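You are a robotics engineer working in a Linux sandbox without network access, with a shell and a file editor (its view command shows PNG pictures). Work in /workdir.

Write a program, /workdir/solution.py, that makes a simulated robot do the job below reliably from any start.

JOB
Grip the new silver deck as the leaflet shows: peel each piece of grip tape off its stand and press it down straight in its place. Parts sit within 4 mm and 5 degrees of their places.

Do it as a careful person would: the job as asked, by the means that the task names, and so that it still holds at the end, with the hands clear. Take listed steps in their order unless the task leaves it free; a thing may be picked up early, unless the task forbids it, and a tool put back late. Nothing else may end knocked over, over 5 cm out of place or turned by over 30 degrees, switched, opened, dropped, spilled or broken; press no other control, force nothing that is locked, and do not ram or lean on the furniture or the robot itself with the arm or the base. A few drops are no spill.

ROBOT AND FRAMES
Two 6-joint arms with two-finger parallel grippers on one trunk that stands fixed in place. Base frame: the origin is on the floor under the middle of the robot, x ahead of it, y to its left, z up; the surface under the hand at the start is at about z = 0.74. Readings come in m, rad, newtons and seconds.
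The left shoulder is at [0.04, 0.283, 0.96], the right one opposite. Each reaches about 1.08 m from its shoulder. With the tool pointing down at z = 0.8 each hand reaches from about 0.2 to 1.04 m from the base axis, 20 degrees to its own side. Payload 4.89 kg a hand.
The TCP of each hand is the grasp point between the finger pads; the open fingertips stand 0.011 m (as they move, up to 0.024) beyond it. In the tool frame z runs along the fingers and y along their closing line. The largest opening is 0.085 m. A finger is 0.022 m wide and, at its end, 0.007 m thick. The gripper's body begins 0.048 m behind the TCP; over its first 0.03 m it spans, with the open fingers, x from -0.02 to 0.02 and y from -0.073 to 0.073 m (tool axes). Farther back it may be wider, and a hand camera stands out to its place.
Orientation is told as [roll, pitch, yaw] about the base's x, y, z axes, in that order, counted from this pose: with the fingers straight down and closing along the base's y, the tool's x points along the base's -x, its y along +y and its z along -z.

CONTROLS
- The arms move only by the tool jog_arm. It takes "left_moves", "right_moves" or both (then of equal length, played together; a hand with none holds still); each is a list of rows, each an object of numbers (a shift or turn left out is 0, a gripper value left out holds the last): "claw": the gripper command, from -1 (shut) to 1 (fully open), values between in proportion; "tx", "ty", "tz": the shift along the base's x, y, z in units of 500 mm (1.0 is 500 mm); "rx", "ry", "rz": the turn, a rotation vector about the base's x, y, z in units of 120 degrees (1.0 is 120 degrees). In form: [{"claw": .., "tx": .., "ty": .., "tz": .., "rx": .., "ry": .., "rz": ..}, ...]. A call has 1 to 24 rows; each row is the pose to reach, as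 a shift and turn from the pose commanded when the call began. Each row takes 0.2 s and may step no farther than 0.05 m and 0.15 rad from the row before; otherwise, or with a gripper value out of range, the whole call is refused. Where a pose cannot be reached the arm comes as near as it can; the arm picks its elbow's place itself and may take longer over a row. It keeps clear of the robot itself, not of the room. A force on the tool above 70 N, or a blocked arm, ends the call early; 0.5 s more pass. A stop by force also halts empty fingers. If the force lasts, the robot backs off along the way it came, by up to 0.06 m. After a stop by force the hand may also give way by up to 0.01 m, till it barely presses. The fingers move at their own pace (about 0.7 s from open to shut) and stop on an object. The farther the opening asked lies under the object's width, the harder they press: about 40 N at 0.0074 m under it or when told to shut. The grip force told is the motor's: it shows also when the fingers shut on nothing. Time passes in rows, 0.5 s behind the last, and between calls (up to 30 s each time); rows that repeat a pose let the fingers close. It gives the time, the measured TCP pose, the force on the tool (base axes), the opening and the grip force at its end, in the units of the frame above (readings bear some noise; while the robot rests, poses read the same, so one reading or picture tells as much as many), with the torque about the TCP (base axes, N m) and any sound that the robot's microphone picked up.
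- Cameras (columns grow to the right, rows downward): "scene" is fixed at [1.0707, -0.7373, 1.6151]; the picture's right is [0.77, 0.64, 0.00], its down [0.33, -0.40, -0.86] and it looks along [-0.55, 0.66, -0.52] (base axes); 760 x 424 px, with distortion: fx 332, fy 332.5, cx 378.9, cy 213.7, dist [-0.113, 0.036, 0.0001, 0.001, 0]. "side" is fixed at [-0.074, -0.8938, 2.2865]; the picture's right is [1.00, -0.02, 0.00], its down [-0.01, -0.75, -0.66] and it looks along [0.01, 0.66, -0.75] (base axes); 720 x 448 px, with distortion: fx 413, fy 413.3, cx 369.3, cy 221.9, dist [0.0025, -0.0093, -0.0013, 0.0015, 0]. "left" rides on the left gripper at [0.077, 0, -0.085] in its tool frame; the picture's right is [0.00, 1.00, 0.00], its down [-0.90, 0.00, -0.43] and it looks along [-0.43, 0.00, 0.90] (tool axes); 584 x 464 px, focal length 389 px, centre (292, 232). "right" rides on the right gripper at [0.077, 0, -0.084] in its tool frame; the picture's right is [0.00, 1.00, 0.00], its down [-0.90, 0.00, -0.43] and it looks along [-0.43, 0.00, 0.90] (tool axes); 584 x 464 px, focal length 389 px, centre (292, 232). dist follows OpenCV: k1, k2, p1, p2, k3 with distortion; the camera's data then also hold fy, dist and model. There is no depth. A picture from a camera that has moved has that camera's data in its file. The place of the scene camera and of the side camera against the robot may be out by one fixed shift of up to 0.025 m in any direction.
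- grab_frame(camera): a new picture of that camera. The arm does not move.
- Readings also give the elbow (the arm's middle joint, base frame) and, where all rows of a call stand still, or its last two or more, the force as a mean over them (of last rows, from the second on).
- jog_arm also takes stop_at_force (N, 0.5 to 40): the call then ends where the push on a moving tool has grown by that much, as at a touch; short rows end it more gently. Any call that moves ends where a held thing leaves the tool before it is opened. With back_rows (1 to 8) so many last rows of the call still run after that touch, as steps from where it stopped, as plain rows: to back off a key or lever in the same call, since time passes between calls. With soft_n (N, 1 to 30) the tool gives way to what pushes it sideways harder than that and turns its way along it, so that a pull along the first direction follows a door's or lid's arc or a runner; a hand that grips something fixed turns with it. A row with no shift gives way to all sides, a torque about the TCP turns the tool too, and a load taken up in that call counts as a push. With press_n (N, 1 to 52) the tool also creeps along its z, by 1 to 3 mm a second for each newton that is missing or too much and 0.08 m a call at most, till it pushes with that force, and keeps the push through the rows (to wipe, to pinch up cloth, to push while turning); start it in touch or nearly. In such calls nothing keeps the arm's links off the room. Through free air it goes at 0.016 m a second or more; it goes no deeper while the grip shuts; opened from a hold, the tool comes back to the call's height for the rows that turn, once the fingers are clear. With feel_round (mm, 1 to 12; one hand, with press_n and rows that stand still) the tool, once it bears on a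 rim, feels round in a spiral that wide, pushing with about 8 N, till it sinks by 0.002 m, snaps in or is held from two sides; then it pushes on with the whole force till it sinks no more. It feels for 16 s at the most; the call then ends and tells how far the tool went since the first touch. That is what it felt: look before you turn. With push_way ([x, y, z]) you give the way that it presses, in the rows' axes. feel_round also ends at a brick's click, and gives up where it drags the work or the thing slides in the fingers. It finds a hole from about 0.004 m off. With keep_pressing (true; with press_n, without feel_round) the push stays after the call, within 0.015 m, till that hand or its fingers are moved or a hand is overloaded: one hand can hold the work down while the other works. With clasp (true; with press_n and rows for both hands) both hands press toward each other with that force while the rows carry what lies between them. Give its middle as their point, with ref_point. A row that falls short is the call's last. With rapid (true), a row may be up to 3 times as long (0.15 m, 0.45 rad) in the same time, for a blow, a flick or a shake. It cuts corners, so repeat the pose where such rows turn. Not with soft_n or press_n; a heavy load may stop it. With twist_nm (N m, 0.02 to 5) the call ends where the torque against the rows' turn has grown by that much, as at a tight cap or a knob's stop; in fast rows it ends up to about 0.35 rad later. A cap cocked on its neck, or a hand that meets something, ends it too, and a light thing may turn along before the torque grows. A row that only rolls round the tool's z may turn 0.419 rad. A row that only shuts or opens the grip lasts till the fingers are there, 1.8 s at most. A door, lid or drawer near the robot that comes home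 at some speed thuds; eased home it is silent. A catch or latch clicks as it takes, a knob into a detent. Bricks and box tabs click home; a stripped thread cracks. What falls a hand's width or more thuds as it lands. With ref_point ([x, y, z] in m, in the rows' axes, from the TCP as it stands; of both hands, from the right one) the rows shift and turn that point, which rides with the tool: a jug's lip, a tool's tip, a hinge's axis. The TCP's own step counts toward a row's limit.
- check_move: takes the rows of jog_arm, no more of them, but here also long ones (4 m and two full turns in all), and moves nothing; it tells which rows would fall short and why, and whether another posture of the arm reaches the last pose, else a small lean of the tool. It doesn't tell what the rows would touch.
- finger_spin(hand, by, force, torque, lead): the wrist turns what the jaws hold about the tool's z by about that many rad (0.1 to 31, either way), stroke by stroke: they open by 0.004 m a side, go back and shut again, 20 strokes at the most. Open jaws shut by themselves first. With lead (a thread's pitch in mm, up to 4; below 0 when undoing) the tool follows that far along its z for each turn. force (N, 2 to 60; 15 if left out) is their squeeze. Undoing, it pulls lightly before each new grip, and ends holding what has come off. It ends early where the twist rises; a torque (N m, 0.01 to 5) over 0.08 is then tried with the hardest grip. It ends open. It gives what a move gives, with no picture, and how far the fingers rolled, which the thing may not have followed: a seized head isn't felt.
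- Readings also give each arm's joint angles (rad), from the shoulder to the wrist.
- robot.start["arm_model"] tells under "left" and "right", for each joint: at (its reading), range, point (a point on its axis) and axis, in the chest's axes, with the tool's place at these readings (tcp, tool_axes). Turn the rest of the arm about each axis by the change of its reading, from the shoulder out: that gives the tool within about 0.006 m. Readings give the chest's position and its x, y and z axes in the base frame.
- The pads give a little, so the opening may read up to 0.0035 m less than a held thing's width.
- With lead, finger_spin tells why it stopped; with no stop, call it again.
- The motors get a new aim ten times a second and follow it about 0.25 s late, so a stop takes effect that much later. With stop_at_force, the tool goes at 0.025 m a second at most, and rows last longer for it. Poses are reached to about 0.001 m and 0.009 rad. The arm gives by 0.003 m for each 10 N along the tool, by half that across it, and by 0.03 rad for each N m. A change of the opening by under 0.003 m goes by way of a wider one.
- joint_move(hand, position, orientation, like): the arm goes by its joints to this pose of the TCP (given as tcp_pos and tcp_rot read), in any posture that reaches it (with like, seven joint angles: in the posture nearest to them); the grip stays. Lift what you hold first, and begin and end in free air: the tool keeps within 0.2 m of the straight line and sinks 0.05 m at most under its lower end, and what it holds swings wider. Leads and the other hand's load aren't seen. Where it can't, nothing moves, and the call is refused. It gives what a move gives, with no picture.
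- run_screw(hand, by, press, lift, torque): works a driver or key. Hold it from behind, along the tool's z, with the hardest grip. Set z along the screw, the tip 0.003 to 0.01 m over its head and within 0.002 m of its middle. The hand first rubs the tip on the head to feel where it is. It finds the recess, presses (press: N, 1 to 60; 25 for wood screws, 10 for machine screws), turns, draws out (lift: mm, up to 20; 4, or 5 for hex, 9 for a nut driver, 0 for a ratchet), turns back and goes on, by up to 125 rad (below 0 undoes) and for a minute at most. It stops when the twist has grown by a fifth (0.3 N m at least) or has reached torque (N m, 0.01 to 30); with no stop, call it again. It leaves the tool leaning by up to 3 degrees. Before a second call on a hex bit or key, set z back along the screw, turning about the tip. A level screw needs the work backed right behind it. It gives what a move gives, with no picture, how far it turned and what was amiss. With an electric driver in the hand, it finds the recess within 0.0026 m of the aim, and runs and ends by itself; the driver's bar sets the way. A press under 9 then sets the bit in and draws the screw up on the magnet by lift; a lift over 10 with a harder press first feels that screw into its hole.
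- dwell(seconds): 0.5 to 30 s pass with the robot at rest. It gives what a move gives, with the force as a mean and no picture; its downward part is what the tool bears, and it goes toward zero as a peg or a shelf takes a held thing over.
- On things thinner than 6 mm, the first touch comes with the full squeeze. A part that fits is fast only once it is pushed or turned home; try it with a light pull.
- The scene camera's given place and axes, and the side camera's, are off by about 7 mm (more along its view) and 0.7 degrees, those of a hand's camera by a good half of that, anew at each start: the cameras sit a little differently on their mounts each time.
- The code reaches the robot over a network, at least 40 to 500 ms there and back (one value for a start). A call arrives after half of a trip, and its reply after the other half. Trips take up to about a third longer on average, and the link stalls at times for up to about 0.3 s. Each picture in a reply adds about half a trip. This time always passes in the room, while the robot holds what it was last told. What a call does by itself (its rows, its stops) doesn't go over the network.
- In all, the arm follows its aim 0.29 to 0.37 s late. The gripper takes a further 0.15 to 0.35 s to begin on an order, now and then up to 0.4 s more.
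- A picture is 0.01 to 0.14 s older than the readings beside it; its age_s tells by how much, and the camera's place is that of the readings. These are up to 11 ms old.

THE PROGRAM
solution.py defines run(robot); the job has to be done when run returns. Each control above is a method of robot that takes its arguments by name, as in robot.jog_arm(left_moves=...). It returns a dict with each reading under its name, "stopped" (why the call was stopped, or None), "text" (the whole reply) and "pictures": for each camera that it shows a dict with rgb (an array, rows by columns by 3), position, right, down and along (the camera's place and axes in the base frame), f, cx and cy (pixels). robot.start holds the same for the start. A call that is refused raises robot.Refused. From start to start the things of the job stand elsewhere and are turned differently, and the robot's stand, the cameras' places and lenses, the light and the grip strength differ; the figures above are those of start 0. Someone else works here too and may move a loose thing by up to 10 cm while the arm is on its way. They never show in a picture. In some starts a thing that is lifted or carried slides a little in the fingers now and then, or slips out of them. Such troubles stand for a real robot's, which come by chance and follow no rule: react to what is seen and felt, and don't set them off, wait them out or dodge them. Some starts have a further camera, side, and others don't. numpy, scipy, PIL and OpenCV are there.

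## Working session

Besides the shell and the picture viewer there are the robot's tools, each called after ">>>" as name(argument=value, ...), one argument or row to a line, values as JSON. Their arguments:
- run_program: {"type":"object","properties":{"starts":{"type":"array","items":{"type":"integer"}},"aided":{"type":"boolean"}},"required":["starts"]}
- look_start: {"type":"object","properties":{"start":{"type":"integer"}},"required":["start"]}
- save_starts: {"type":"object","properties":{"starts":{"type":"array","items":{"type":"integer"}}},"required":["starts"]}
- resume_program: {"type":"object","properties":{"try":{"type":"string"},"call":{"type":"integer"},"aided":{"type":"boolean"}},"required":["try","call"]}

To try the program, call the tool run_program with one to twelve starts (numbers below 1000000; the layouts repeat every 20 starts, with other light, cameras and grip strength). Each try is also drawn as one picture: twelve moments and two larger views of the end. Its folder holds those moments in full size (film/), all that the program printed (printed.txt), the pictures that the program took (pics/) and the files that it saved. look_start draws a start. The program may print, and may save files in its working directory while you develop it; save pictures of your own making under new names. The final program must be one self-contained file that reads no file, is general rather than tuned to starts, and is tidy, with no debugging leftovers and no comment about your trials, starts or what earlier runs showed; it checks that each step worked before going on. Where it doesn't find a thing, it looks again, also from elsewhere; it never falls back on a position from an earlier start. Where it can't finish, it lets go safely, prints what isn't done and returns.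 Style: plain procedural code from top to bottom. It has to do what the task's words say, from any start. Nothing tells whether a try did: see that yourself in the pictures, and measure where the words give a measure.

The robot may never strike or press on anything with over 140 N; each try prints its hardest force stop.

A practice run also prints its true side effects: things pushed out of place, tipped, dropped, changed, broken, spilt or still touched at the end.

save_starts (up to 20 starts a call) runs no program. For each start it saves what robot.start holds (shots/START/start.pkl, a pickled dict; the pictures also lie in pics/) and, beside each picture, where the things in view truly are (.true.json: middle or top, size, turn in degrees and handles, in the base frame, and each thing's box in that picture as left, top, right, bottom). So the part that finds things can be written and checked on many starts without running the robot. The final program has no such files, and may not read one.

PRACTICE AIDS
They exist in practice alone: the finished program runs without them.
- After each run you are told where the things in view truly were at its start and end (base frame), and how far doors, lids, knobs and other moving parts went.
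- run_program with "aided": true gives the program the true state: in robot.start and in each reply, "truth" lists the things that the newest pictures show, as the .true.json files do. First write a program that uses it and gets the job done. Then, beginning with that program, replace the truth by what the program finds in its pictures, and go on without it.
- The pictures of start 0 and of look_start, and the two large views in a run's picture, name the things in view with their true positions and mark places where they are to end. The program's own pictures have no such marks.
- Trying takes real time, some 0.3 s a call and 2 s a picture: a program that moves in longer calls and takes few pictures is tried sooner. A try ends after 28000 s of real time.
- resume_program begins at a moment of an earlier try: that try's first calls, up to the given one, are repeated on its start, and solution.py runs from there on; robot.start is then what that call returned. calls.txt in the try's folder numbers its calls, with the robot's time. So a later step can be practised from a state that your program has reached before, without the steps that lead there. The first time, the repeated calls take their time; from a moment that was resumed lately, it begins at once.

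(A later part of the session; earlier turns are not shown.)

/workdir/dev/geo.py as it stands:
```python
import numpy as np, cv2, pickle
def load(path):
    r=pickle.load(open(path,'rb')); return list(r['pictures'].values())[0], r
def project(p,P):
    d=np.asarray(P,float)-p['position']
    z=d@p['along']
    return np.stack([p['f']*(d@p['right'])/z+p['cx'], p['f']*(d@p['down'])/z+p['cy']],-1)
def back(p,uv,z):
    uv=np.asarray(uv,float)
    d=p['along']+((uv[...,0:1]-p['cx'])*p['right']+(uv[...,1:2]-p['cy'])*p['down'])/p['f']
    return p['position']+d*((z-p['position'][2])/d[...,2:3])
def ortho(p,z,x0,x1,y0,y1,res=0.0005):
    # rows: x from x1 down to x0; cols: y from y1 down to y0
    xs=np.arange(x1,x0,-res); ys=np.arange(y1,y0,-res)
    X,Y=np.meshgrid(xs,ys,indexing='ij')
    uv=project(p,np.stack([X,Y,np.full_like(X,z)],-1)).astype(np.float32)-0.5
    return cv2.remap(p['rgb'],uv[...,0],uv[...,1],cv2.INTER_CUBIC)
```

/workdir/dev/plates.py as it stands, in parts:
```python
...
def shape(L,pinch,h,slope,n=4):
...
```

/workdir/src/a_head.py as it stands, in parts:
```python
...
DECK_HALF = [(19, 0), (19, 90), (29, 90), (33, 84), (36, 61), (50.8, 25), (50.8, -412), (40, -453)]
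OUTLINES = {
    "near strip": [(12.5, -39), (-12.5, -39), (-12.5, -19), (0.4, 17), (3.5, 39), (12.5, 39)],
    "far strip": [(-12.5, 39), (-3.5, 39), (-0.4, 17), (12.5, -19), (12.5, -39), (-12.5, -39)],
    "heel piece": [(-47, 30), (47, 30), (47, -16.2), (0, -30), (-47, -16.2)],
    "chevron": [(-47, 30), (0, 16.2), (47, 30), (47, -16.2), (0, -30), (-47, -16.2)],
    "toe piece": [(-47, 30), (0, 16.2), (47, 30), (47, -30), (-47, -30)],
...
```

View /workdir/tmp/leaf2.png

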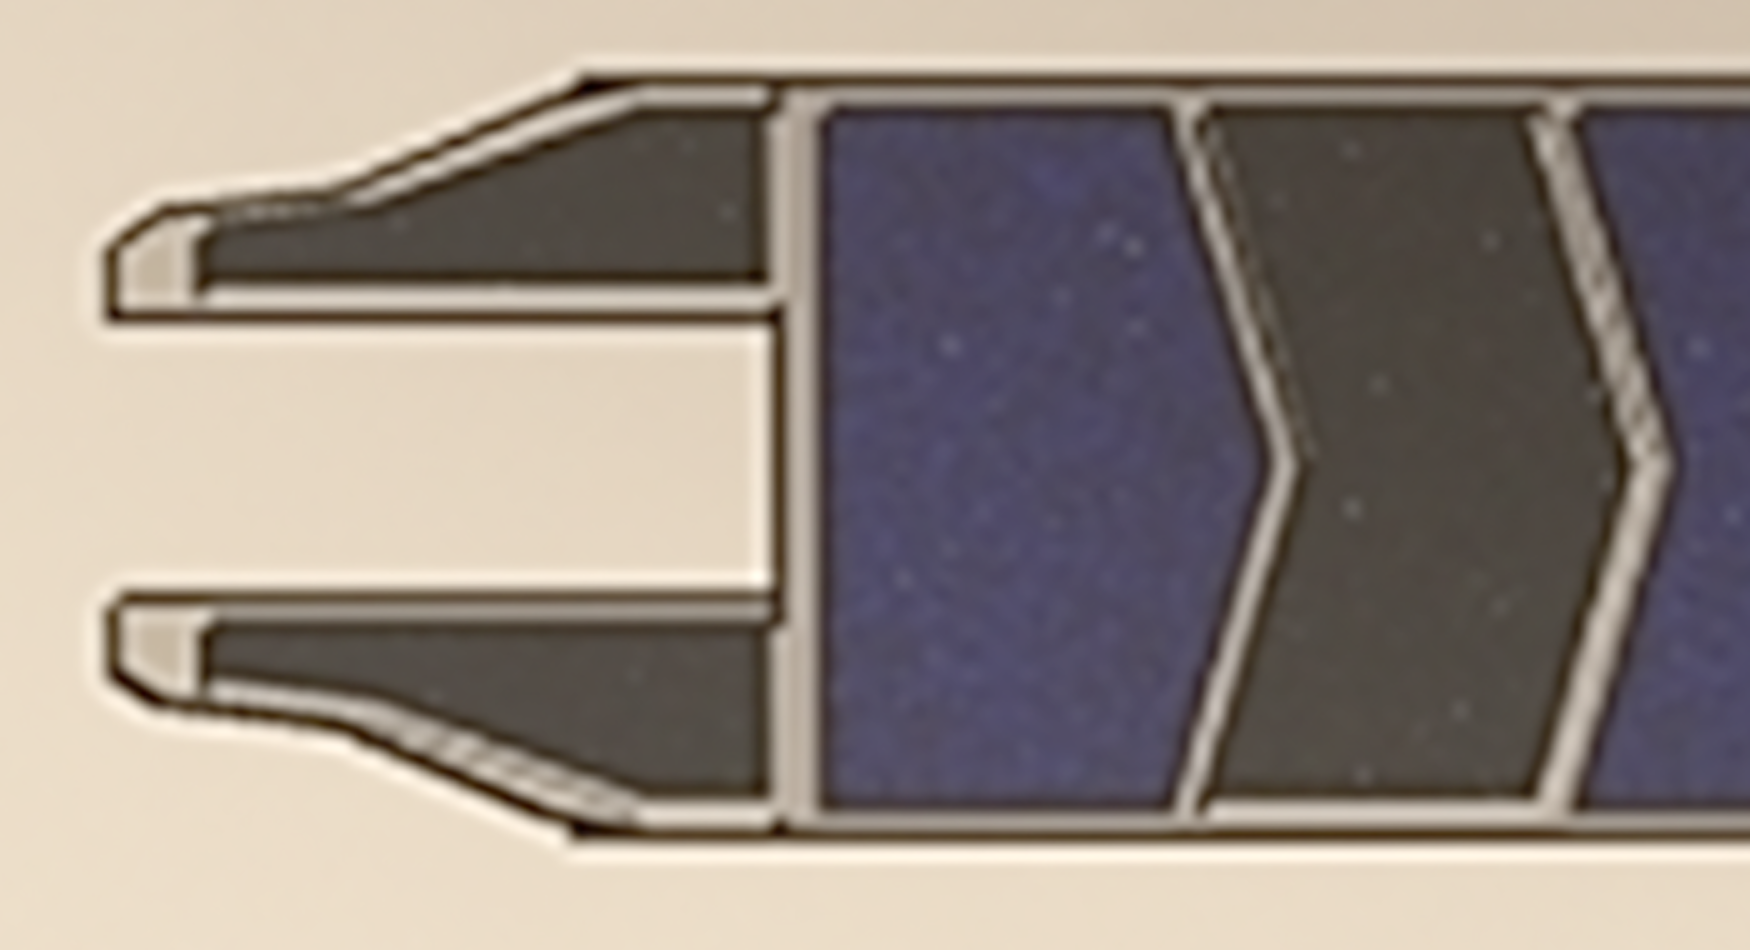

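View /workdir/start0/pics/000_scene.png

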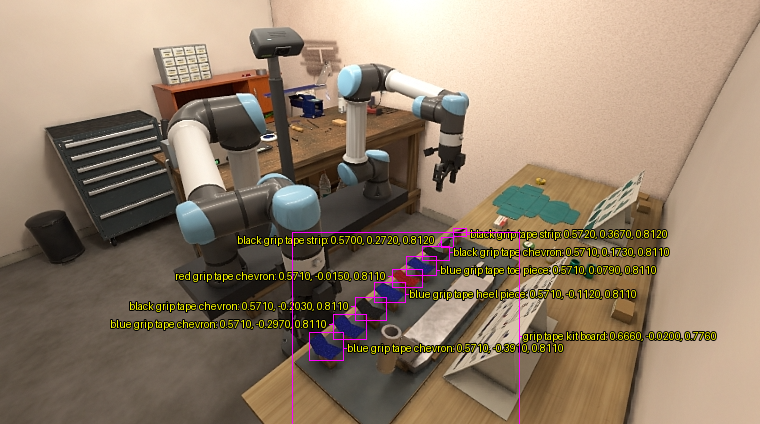

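```bash
cd /workdir; cat > dev/leaf_over.py <<'E'
import sys; sys.path.insert(0,'/workdir')
import numpy as np, cv2
import solution as S
av=np.load('tmp/leaf.npy')
o=np.clip((av/150)**0.6*255,0,255).astype(np.uint8)
g=cv2.GaussianBlur(av.mean(2),(0,0),1)
print(av.shape)
# profiles along the drawing
for y in (245, 135, 355, 165, 330):
    p=g[y-2:y+3].mean(0)
    d=np.gradient(p)
    from scipy.signal import find_peaks
    up,_=find_peaks(d,height=2.0); dn,_=find_peaks(-d,height=2.0)
    print(y,'dark->light',up.tolist()); print(y,'light->dark',dn.tolist())
cv2.imwrite('tmp/leaf.png',o[:,:,::-1])
E
python3 dev/leaf_over.py
```

```text
(500, 2000, 3)
245 dark->light [300, 315, 333, 510, 653, 674, 809, 824, 958, 973, 1108, 1251, 1271, 1407, 1453, 1760, 1781, 1827, 1843, 1863, 1877, 1903, 1939, 1961]
245 light->dark [307, 325, 502, 517, 645, 667, 802, 816, 951, 965, 1101, 1115, 1264, 1399, 1422, 1751, 1773, 1791, 1834, 1850, 1870, 1890, 1945, 1954, 1969, 1983]
135 dark->light [148, 308, 333, 476, 620, 642, 776, 792, 926, 940, 1076, 1088, 1218, 1239, 1407, 1658]
135 light->dark [86, 107, 119, 132, 164, 316, 325, 470, 483, 634, 770, 783, 919, 933, 1069, 1082, 1093, 1231, 1400, 1414, 1651, 1664, 1977]
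355 dark->light [160, 180, 309, 333, 478, 623, 642, 778, 792, 926, 942, 1076, 1221, 1240, 1408, 1643, 1657]
355 light->dark [115, 140, 172, 192, 326, 470, 485, 634, 785, 919, 935, 1083, 1232, 1400, 1416, 1650, 1666, 1988]
165 dark->light [48, 68, 308, 333, 487, 629, 786, 800, 935, 1085, 1226, 1408, 1658]
165 light->dark [40, 55, 76, 315, 325, 480, 493, 643, 793, 928, 942, 1077, 1092, 1241, 1400, 1414, 1438, 1627, 1665, 1978]
330 dark->light [33, 53, 71, 85, 309, 333, 485, 629, 785, 800, 829, 935, 948, 1083, 1099, 1227, 1249, 1408, 1457, 1499, 1541, 1568, 1622, 1642, 1658]
330 light->dark [42, 78, 315, 326, 477, 493, 622, 642, 777, 792, 822, 926, 942, 1075, 1092, 1220, 1240, 1400, 1415, 1446, 1463, 1505, 1575, 1602, 1616, 1628, 1649, 1666, 1987]
```

View /workdir/tmp/leaf.png

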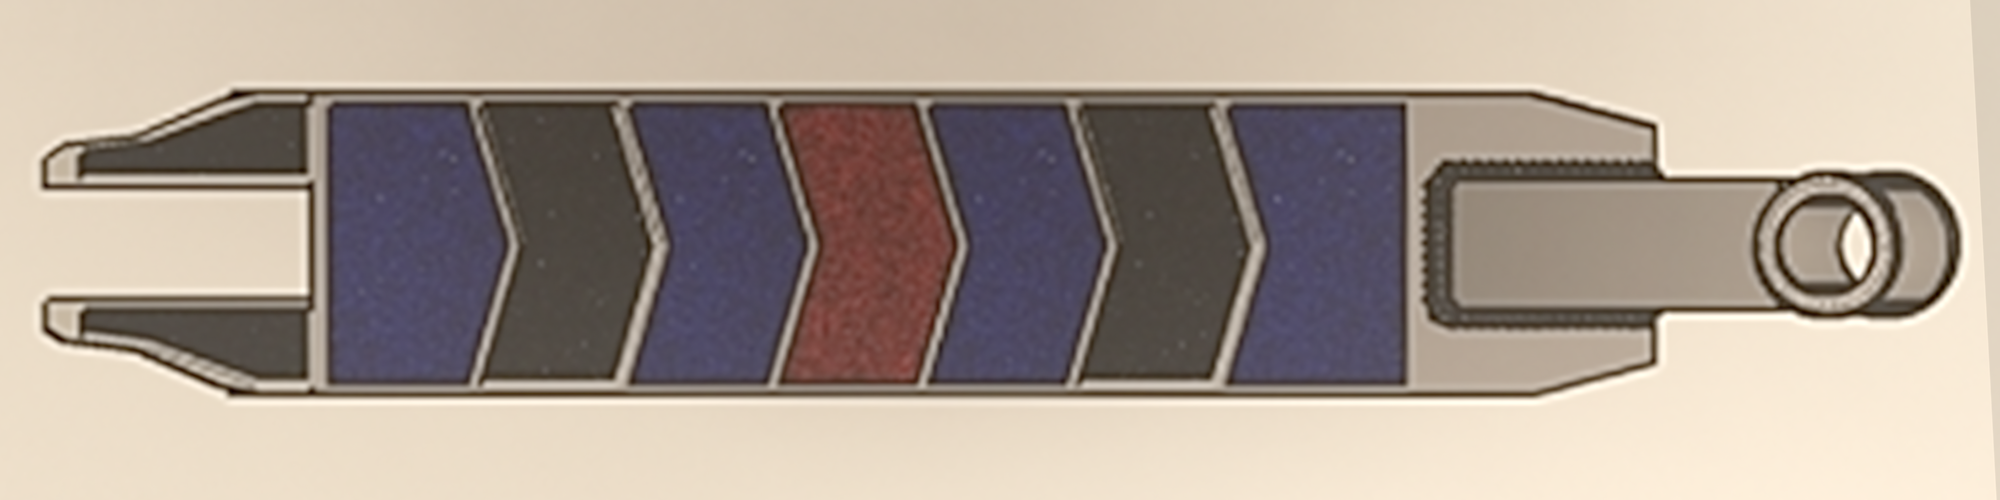

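```bash
cd /workdir; cat >> dev/leaf_over.py <<'E'
s=(1657-43)/543; x0=43+90*s; y0=243.5
big=cv2.resize(o[:,:,::-1],None,fx=1,fy=1).copy()
def px(p): return np.round(np.column_stack([x0-np.array(p)[:,1]*s, y0-np.array(p)[:,0]*s])*16).astype(np.int32)
cv2.polylines(big,[px([(-x,y) for x,y in S.DECK_HALF[::-1]]+S.DECK_HALF)],False,(0,0,255),1,cv2.LINE_AA,4)
for c,sh,pl in S.STEPS:
    cv2.polylines(big,[px(np.array(S.OUTLINES[sh])+pl)],True,(0,255,0),1,cv2.LINE_AA,4)
cv2.imwrite('tmp/leaf_over.png',np.vstack([cv2.resize(big[70:420,0:850],None,fx=2,fy=2,interpolation=cv2.INTER_CUBIC),cv2.resize(big[70:420,850:1700],None,fx=2,fy=2,interpolation=cv2.INTER_CUBIC)]))
E
python3 dev/leaf_over.py >/dev/null
```

```text
(no output)
```

View /workdir/tmp/leaf_over.png

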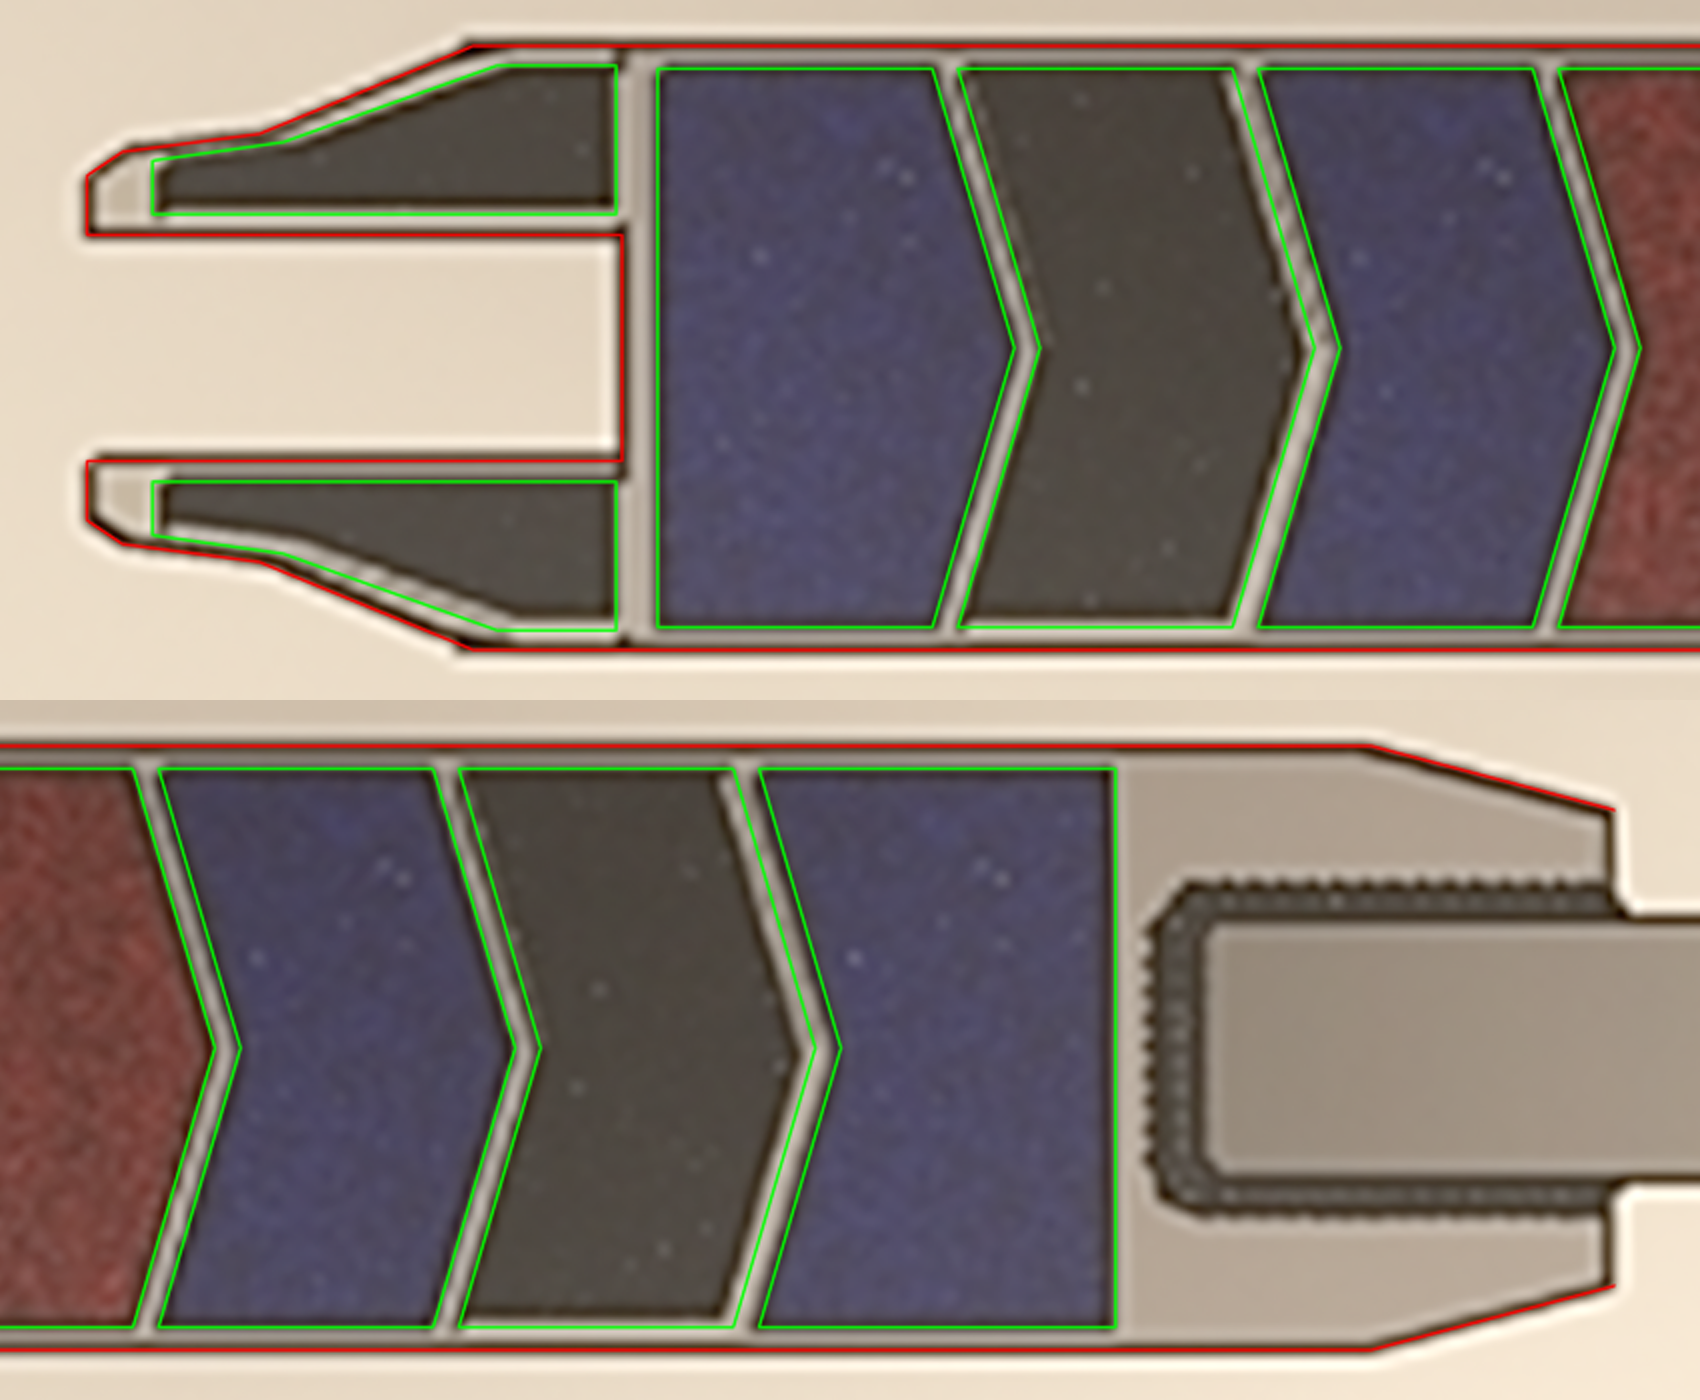

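```bash
cd /workdir; ls runs/005_start0 runs/005_start0/pics; ls tmp | head -80
```

```text
runs/005_start0:
calls.txt
d0.pkl
d0.png
d1.pkl
d1.png
d2.pkl
d2.png
film
film.png
l0.pkl
l0.png
l1.pkl
l1.png
l2.pkl
l2.png
l3.pkl
l3.png
l4.pkl
l4.png
l5.pkl
l5.png
l6.pkl
l6.png
l7.pkl
l7.png
pics
printed.txt
solution.py
t0.pkl
t0.png
t1.pkl
t1.png
t2.pkl
t2.png
t3.pkl
t3.png
t4.pkl
t4.png
t5.pkl
t5.png
u0.pkl
u0.png

runs/005_start0/pics:
000_left.json
000_left.png
000_right.json
000_right.png
000_scene.json
000_scene.png
000_side.json
000_side.png
004_left.json
004_left.png
006_left.json
006_left.png
009_left.json
009_left.png
011_left.json
011_left.png
013_left.json
013_left.png
016_left.json
016_left.png
018_left.json
018_left.png
021_left.json
021_left.png
024_left.json
024_left.png
027_left.json
027_left.png
030_left.json
030_left.png
032_left.json
032_left.png
035_left.json
035_left.png
037_left.json
037_left.png
040_left.json
040_left.png
042_left.json
042_left.png
045_left.json
045_left.png
050_left.json
050_left.png
a0.png
a1.png
a23.png
all_left.png
all_right.png
all_scene.png
leaf.npy
leaf.png
leaf2.png
leaf_over.png
t1.py
t2.py
x.png
x1.png
x2.png
y.png
```

```bash
cd /workdir; cat dev/stats.py; python3 dev/stats.py 027 | tail -60
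```

```text
import sys,re,glob,numpy as np
np.set_printoptions(precision=1,suppress=True,linewidth=200)
def vec(l): 
    m=re.search(r'\[([^\]]*)\]',l); return np.array([float(x) for x in m.group(1).replace(',',' ').split()]) if m and 'None' not in l.split('[')[0] else np.full(3,np.nan)
rows=[]
for d in sorted(glob.glob('runs/%s_start*'%sys.argv[1]),key=lambda d:int(d.split('start')[1])):
    k=-1;cur=None
    for l in open(d+'/log.txt'):
        if l.startswith('  hover'): k+=1;cur={'d':d,'k':k,'lay':[]}
        elif l.startswith('  lay'): cur['lay'].append(vec(l))
        elif l.startswith('  released'): cur['rel']=vec(l); rows.append(cur)
        elif l.startswith('  pressed'): cur['pr']=vec(l)
for name,sel in (('strips',lambda r:r['k']<2),('wide',lambda r:r['k']>=2)):
    R=[r for r in rows if sel(r)]
    if not R: continue
    F=np.array([r['lay'][0] for r in R]); L=np.array([r['lay'][-1] for r in R]); E=np.array([r['rel'] for r in R]); P=np.array([r.get('pr',np.full(3,np.nan)) for r in R])
    print(name,len(R),'lays',np.mean([len(r['lay']) for r in R]).round(2))
    for t,A in (('first',F),('last',L),('jump',E-L),('released',E),('press shift',P-E),('pressed',P)):
        print('  %-12s'%t,'mean',np.nanmean(A,0),'sd',np.nanstd(A,0),'max',np.nanmax(abs(A),0))
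    for r,j,p in zip(R,E-L,P):
        if not (np.hypot(*j[:2])<2 and abs(j[2])<2.5) or not (np.hypot(*p[:2])<2.5): print('    ',r['d'],r['k'],'last',r['lay'][-1],'rel',r['rel'],'pr',p)
strips 24 lays 1.21
  first        mean [ 0.2 -0.2 -0.3] sd [0.9 0.7 0.6] max [2.2 1.8 1.8]
  last         mean [-0.1 -0.1 -0.2] sd [0.7 0.5 0.6] max [1.4 1.3 1.7]
  jump         mean [-0.   0.2  0.1] sd [0.4 0.2 0.5] max [1.1 0.6 1.6]
  released     mean [-0.1  0.1 -0. ] sd [0.7 0.5 0.3] max [1.4 1.3 1. ]
  press shift  mean [-0.1  0.3  0. ] sd [0.5 0.4 0.1] max [0.9 1.1 0.4]
  pressed      mean [-0.3  0.5  0. ] sd [0.7 0.6 0.3] max [2.1 1.7 1. ]
wide 84 lays 1.67
  first        mean [ 1.2 -0.3  0.1] sd [1.2 0.9 0.3] max [5.  2.2 1.4]
  last         mean [ 0.5 -0.1  0. ] sd [0.6 0.6 0.3] max [1.6 1.4 0.9]
  jump         mean [ 0.  0. -0.] sd [0.3 0.3 0.2] max [0.9 1.3 0.9]
  released     mean [ 0.5 -0.1 -0. ] sd [0.7 0.6 0.3] max [2.  1.5 1.1]
  press shift  mean [ 0.2  0.  -0.1] sd [0.2 0.3 0.2] max [1.  0.7 0.8]
  pressed      mean [ 0.8 -0.1 -0.1] sd [0.7 0.6 0.3] max [2.3 1.5 1. ]
```

```bash
cd /workdir; python3 -c "
import cv2,numpy as np
ims=[cv2.imread(f'runs/005_start0/l{k}.png') for k in (0,2)]
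print([i.shape for i in ims])
i=ims[1]
cv2.imwrite('tmp/x.png',cv2.resize(i,None,fx=2.6,fy=2.6,interpolation=cv2.INTER_CUBIC) if i.shape[1]<800 else i)
"
```

```text
[(464, 584, 3), (464, 584, 3)]
```

View /workdir/tmp/x.png

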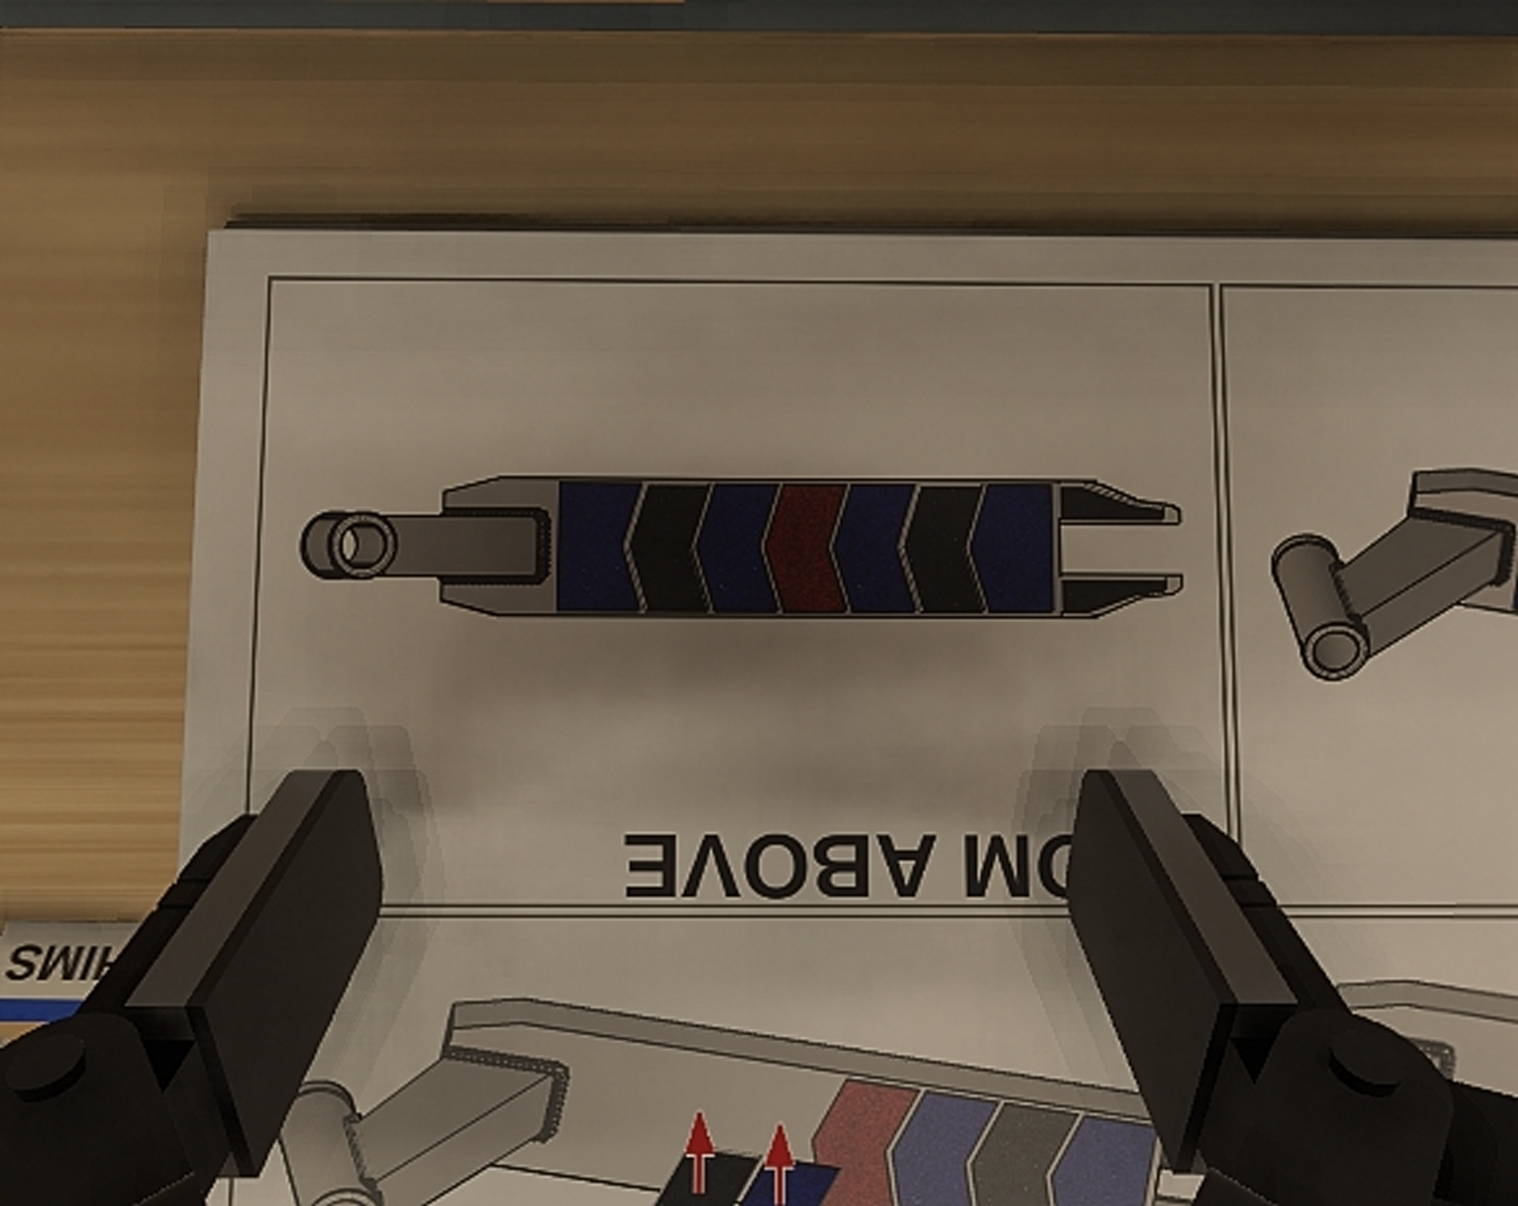

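```bash
cd /workdir; python3 -c "
import cv2,numpy as np
ims=[cv2.imread(f'runs/005_start0/{k}.png') for k in ('l0','u0','d0','t0')]
ims=[cv2.resize(i,None,fx=1.6,fy=1.6,interpolation=cv2.INTER_CUBIC) for i in ims]
cv2.imwrite('tmp/x.png',np.vstack([np.hstack(ims[:2]),np.hstack(ims[2:])]))
"
```

```text
(no output)
```

View /workdir/tmp/x.png

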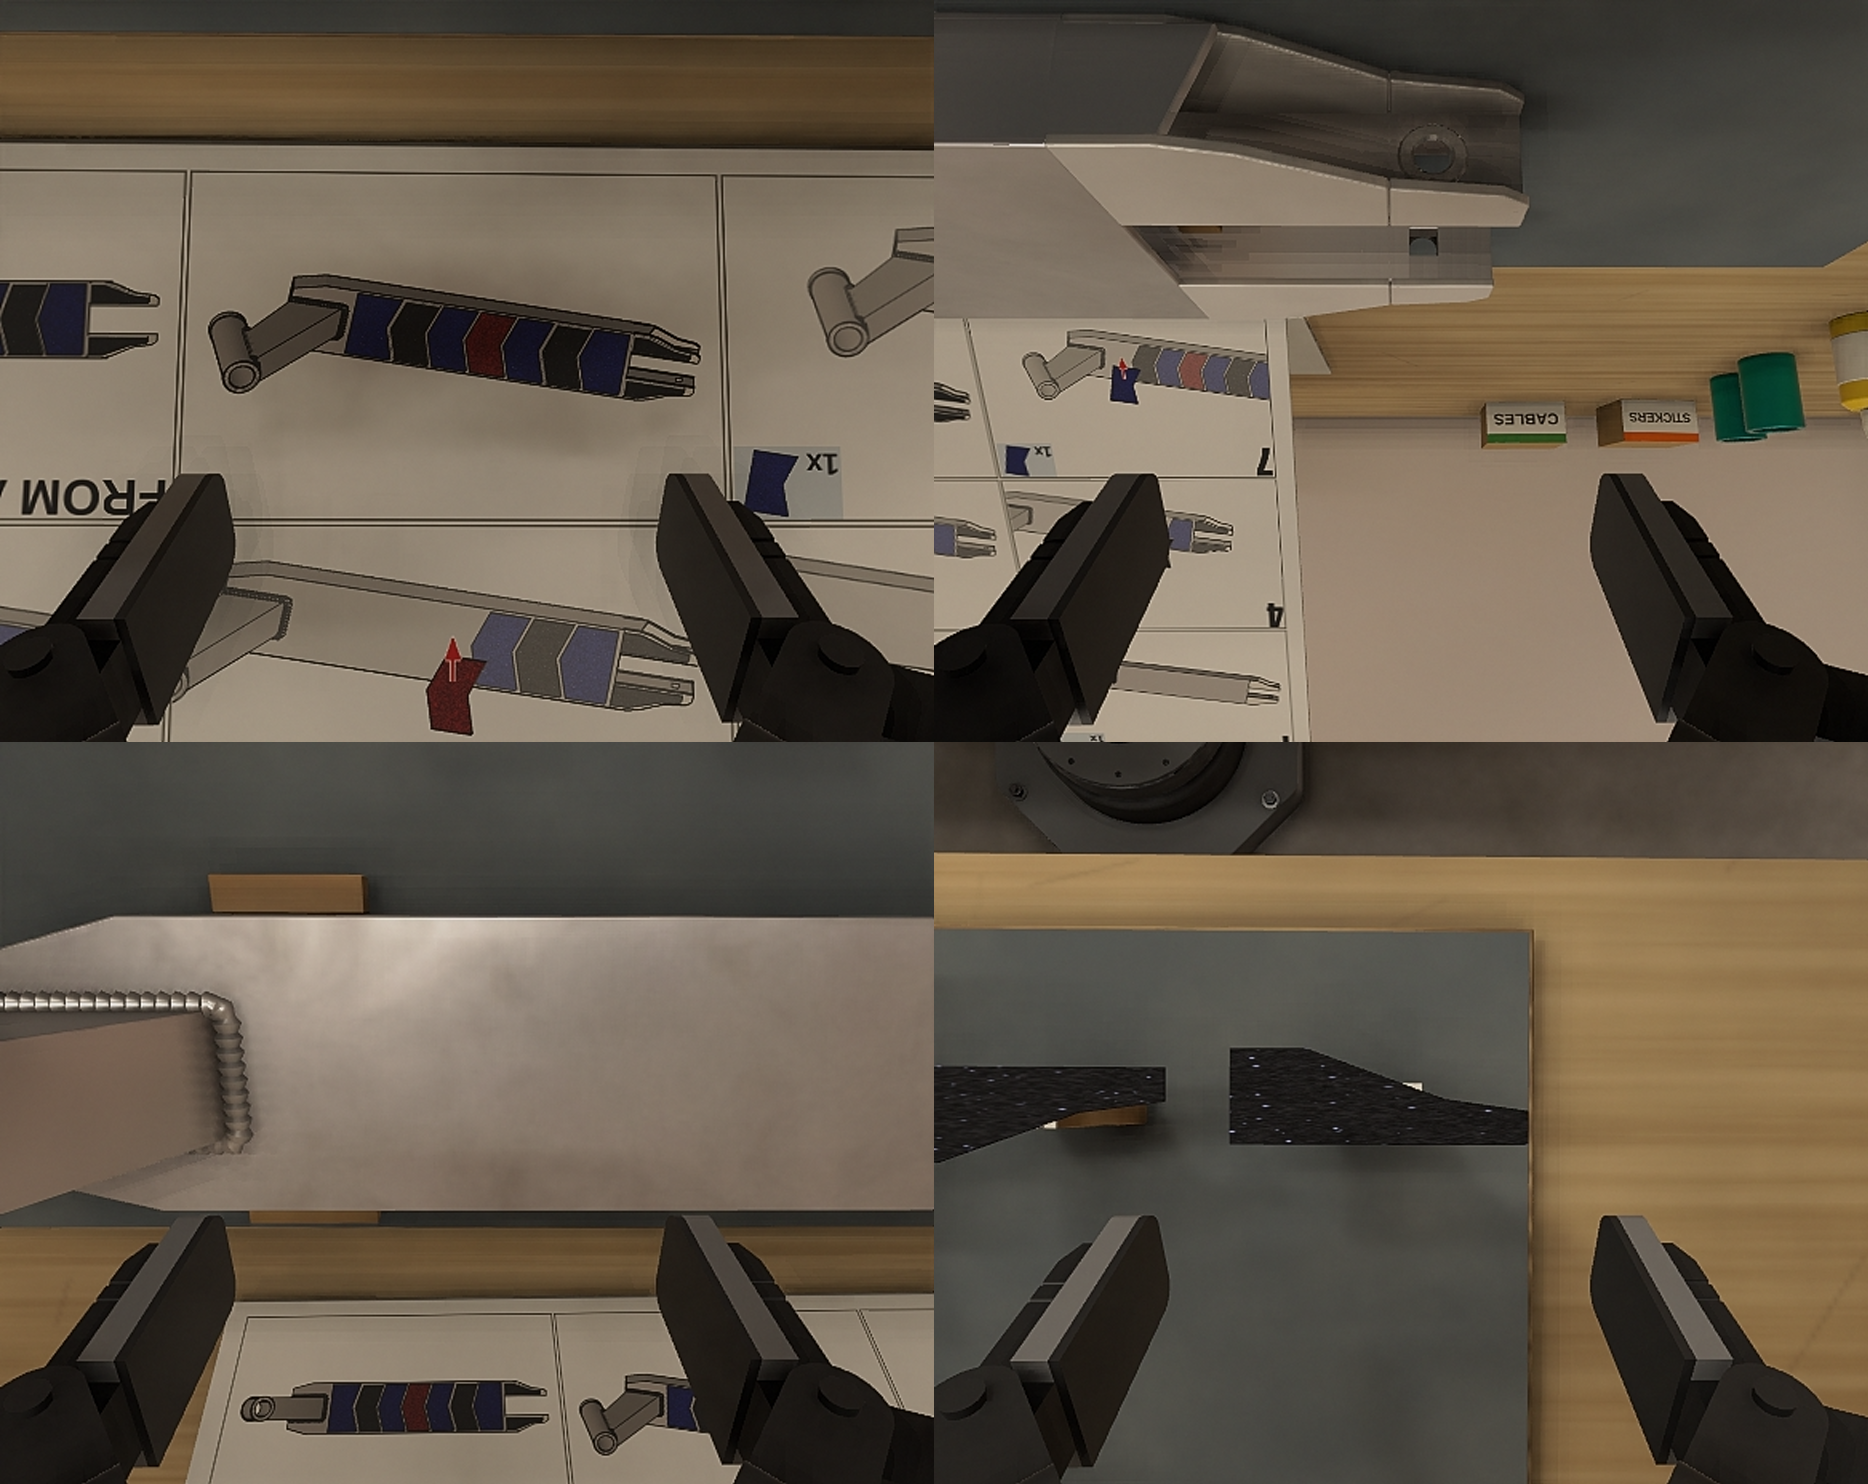

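```bash
cd /workdir; ls shots; ls shots/3 shots/3/pics; cat shots/3/pics/000_left.json | head -c 600; echo; cat shots/3/pics/000_scene.true.json | head -c 1500; echo; grep -h STOP runs/027_*/log.txt | head; ls runs | sed 's/.*start//' | awk '{print $1%20}' | sort -n | uniq -c | tr '\n' ' '
```

```text
0
1
10
11
12
13
14
15
16
17
18
19
2
20
21
22
23
24
25
26
27
28
29
3
4
5
6
7
8
9
shots/3:
pics
start.pkl

shots/3/pics:
000_left.json
000_left.png
000_left.true.json
000_right.json
000_right.png
000_right.true.json
000_scene.json
000_scene.png
000_scene.true.json
000_side.json
000_side.png
000_side.true.json
{"position": [0.588, 0.2944, 1.1312], "right": [0.0004, 1.0, 0.0004], "down": [0.9022, -0.0005, 0.4313], "along": [0.4313, 0.0002, -0.9022], "f": 389.0, "cx": 292.0, "cy": 232.0, "age_s": 0.034}
{"time_s": 0.0, "things": [{"name": "black grip tape strip", "centre": [0.722, 0.467, 0.812], "size": [0.078, 0.025, 0.001], "yaw": -90.0, "tilt": 0, "foot_top_z": [0.811, 0.813], "box": [501, 219, 508, 224]}, {"name": "black grip tape strip", "centre": [0.72, 0.372, 0.812], "size": [0.078, 0.025, 0.001], "yaw": -90.0, "tilt": 0, "foot_top_z": [0.811, 0.813], "box": [504, 225, 516, 230]}, {"name": "blue grip tape heel piece", "centre": [0.721, -0.012, 0.811], "size": [0.06, 0.094, 0.001], "yaw": -90.0, "tilt": 0, "foot_top_z": [0.809, 0.813], "box": [529, 260, 563, 267]}, {"name": "black grip tape chevron", "centre": [0.721, 0.272, 0.811], "size": [0.06, 0.094, 0.001], "yaw": -90.0, "tilt": 0, "foot_top_z": [0.809, 0.813], "box": [503, 233, 531, 238]}, {"name": "blue grip tape chevron", "centre": [0.721, -0.198, 0.811], "size": [0.06, 0.094, 0.001], "yaw": -90.0, "tilt": 0, "foot_top_z": [0.809, 0.813], "box": [551, 283, 593, 294]}, {"name": "red grip tape chevron", "centre": [0.721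, 0.084, 0.811], "size": [0.06, 0.094, 0.001], "yaw": -90.0, "tilt": 0, "foot_top_z": [0.809, 0.813], "box": [519, 249, 552, 257]}, {"name": "blue grip tape chevron", "centre": [0.721, -0.292, 0.811], "size": [0.06, 0.094, 0.001], "yaw": -90.0, "tilt": 0, "foot_top_z": [0.809, 0.813], "box": [565, 298, 611, 311]}, {"name": "black grip tape chevron", "centre": [0.721, -0.104, 0.811], "size": [0.06, 0.094, 0.001], "yaw": -90.0, "tilt": 0, "foot_top_z": [0.809, 0.813], "box": [539, 271, 577, 280]}, {"
     16 0       4 1       5 2       6 3       6 4       3 5       3 6       2 7       2 8       4 11       2 12       1 13       2 14       1 15       9 17       4 18       1 19 
```

```bash
cd /workdir; cat > dev/leaf_all.py <<'E'
import sys,json,cv2,numpy as np,pickle,glob,os
sys.path.insert(0,'dev')
from geo import *
def cam(j): return np.array(j['position']),np.column_stack([j['right'],j['down'],j['along']]),j['f'],np.array([j['cx'],j['cy']])-.5
d='runs/005_start0/'
A,B=[load(d+f'l{k}.pkl')[0] for k in (0,2)]
sift=cv2.SIFT_create()
k1,d1=sift.detectAndCompute(A['rgb'],None);k2,d2=sift.detectAndCompute(B['rgb'],None)
m=[a for a,b in cv2.BFMatcher().knnMatch(d1,d2,k=2) if a.distance<0.7*b.distance]
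p=np.float32([k1[a.queryIdx].pt for a in m]);q=np.float32([k2[a.trainIdx].pt for a in m])
ok=np.linalg.norm(p-q,axis=1)>30;p,q=p[ok],q[ok]
H,inl=cv2.findHomography(p,q,cv2.RANSAC,2);inl=inl.ravel()>0
def PM(j):
    c,R,f,cc=cam(j);K=np.array([[f,0,cc[0]],[0,f,cc[1]],[0,0,1]]);return K@np.hstack([R.T,-R.T@c[:,None]])
X=cv2.triangulatePoints(PM(A),PM(B),p[inl].T,q[inl].T);X=(X[:3]/X[3]).T
c=X.mean(0);k=np.polyfit(X[:,0],X[:,2],1);print(len(X),c,k,np.degrees(np.arctan(k[0])))
np.save('tmp/leafplane.npy',np.append(c,k[0]))
E
python3 dev/leaf_all.py
```

```text
18 [ 0.887119   -0.09286049  0.79451406] [ 1.75968019 -0.7665317 ] 60.39107679394151
```

```bash
cd /workdir; cat > dev/leaf_all2.py <<'E'
import sys,json,cv2,numpy as np,glob,os
off={0:(0,0),15:(0,0),1:(.1,0),19:(.1,0),2:(.05,0),7:(.05,0),9:(.05,0),13:(.05,0),3:(.15,.1),4:(.05,-.05),5:(.05,.05),6:(.1,.1),10:(.1,.1),8:(0,-.05),11:(0,-.1),12:(.1,-.1),14:(.15,.05),16:(.15,.05),17:(.15,-.1),18:(.2,0)}
c=np.load('tmp/leafplane.npy');a=np.arctan(c[3])
u=np.arange(-0.27,0.17,0.001);v=np.arange(0.21,-0.05,-0.001)
tiles=[]
for s in range(20):
    P=c[:3]+[*off[s],0]+u[None,:,None]*np.array([0,-1,0])+v[:,None,None]*np.array([np.cos(a),0,np.sin(a)])
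    files=glob.glob(f'shots/{s}/pics/000_*.png')+glob.glob(f'shots/{s+20}/pics/000_*.png')
    for d in glob.glob('runs/*_start*'):
        if int(d.split('start')[1])%20==s: files+=sorted(glob.glob(d+'/pics/*.png'))[:14]
    best=(-1,None,None)
    for f in files:
        if not os.path.exists(f[:-3]+'json'): continue
        j=json.load(open(f[:-3]+'json'))
        if 'position' not in j: continue
        R=np.column_stack([j['right'],j['down'],j['along']]);Q=(P-j['position'])@R
        px=j['f']*Q[...,:2]/np.maximum(Q[...,2:],.01)+[j['cx']-.5,j['cy']-.5]
        n=np.array([-np.sin(a),0,np.cos(a)]);w=j['position']-P[200,290];cs=w@n/np.linalg.norm(w)
        sub=px[175:235,220:420];hand='left' in f or 'right' in f
        if hand: vis=((sub[...,0]>0)&(sub[...,0]<584)&(sub[...,1]>0)&(sub[...,1]<464)&~((sub[...,1]>290)&(abs(sub[...,0]-292)>110))).mean()
        else: vis=1
        sc=vis**4*np.sqrt(max(cs,0))/np.linalg.norm(w)
        if sc>best[0]: best=(sc,f,px.astype(np.float32))
    im=cv2.remap(cv2.imread(best[1]),best[2][...,0],best[2][...,1],cv2.INTER_CUBIC)
    im=np.clip(im*(190/np.percentile(im,80)),0,255).astype(np.uint8)
    cv2.putText(im,str(s),(4,18),0,.6,(0,160,0),2);tiles.append(im);print(s,best[1])
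cv2.imwrite('tmp/x.png',np.vstack([np.hstack(tiles[k:k+4]) for k in range(0,20,4)]))
E
python3 dev/leaf_all2.py
```

```text
0 runs/005_start0/pics/013_left.png
1 runs/016_start1/pics/027_right.png
2 runs/016_start2/pics/027_right.png
3 runs/016_start3/pics/027_right.png
4 runs/015_start24/pics/026_right.png
5 runs/019_start5/pics/027_right.png
6 runs/027_start46/pics/027_right.png
7 runs/019_start7/pics/027_right.png
8 runs/027_start48/pics/027_right.png
9 shots/29/pics/000_scene.png
10 shots/10/pics/000_scene.png
11 runs/027_start51/pics/026_right.png
12 runs/027_start52/pics/027_right.png
13 runs/021_start13/pics/026_right.png
14 runs/027_start54/pics/027_right.png
15 runs/021_start15/pics/026_right.png
16 shots/16/pics/000_scene.png
17 runs/015_start17/pics/027_right.png
18 runs/016_start18/pics/027_right.png
19 runs/021_start19/pics/026_right.png
```

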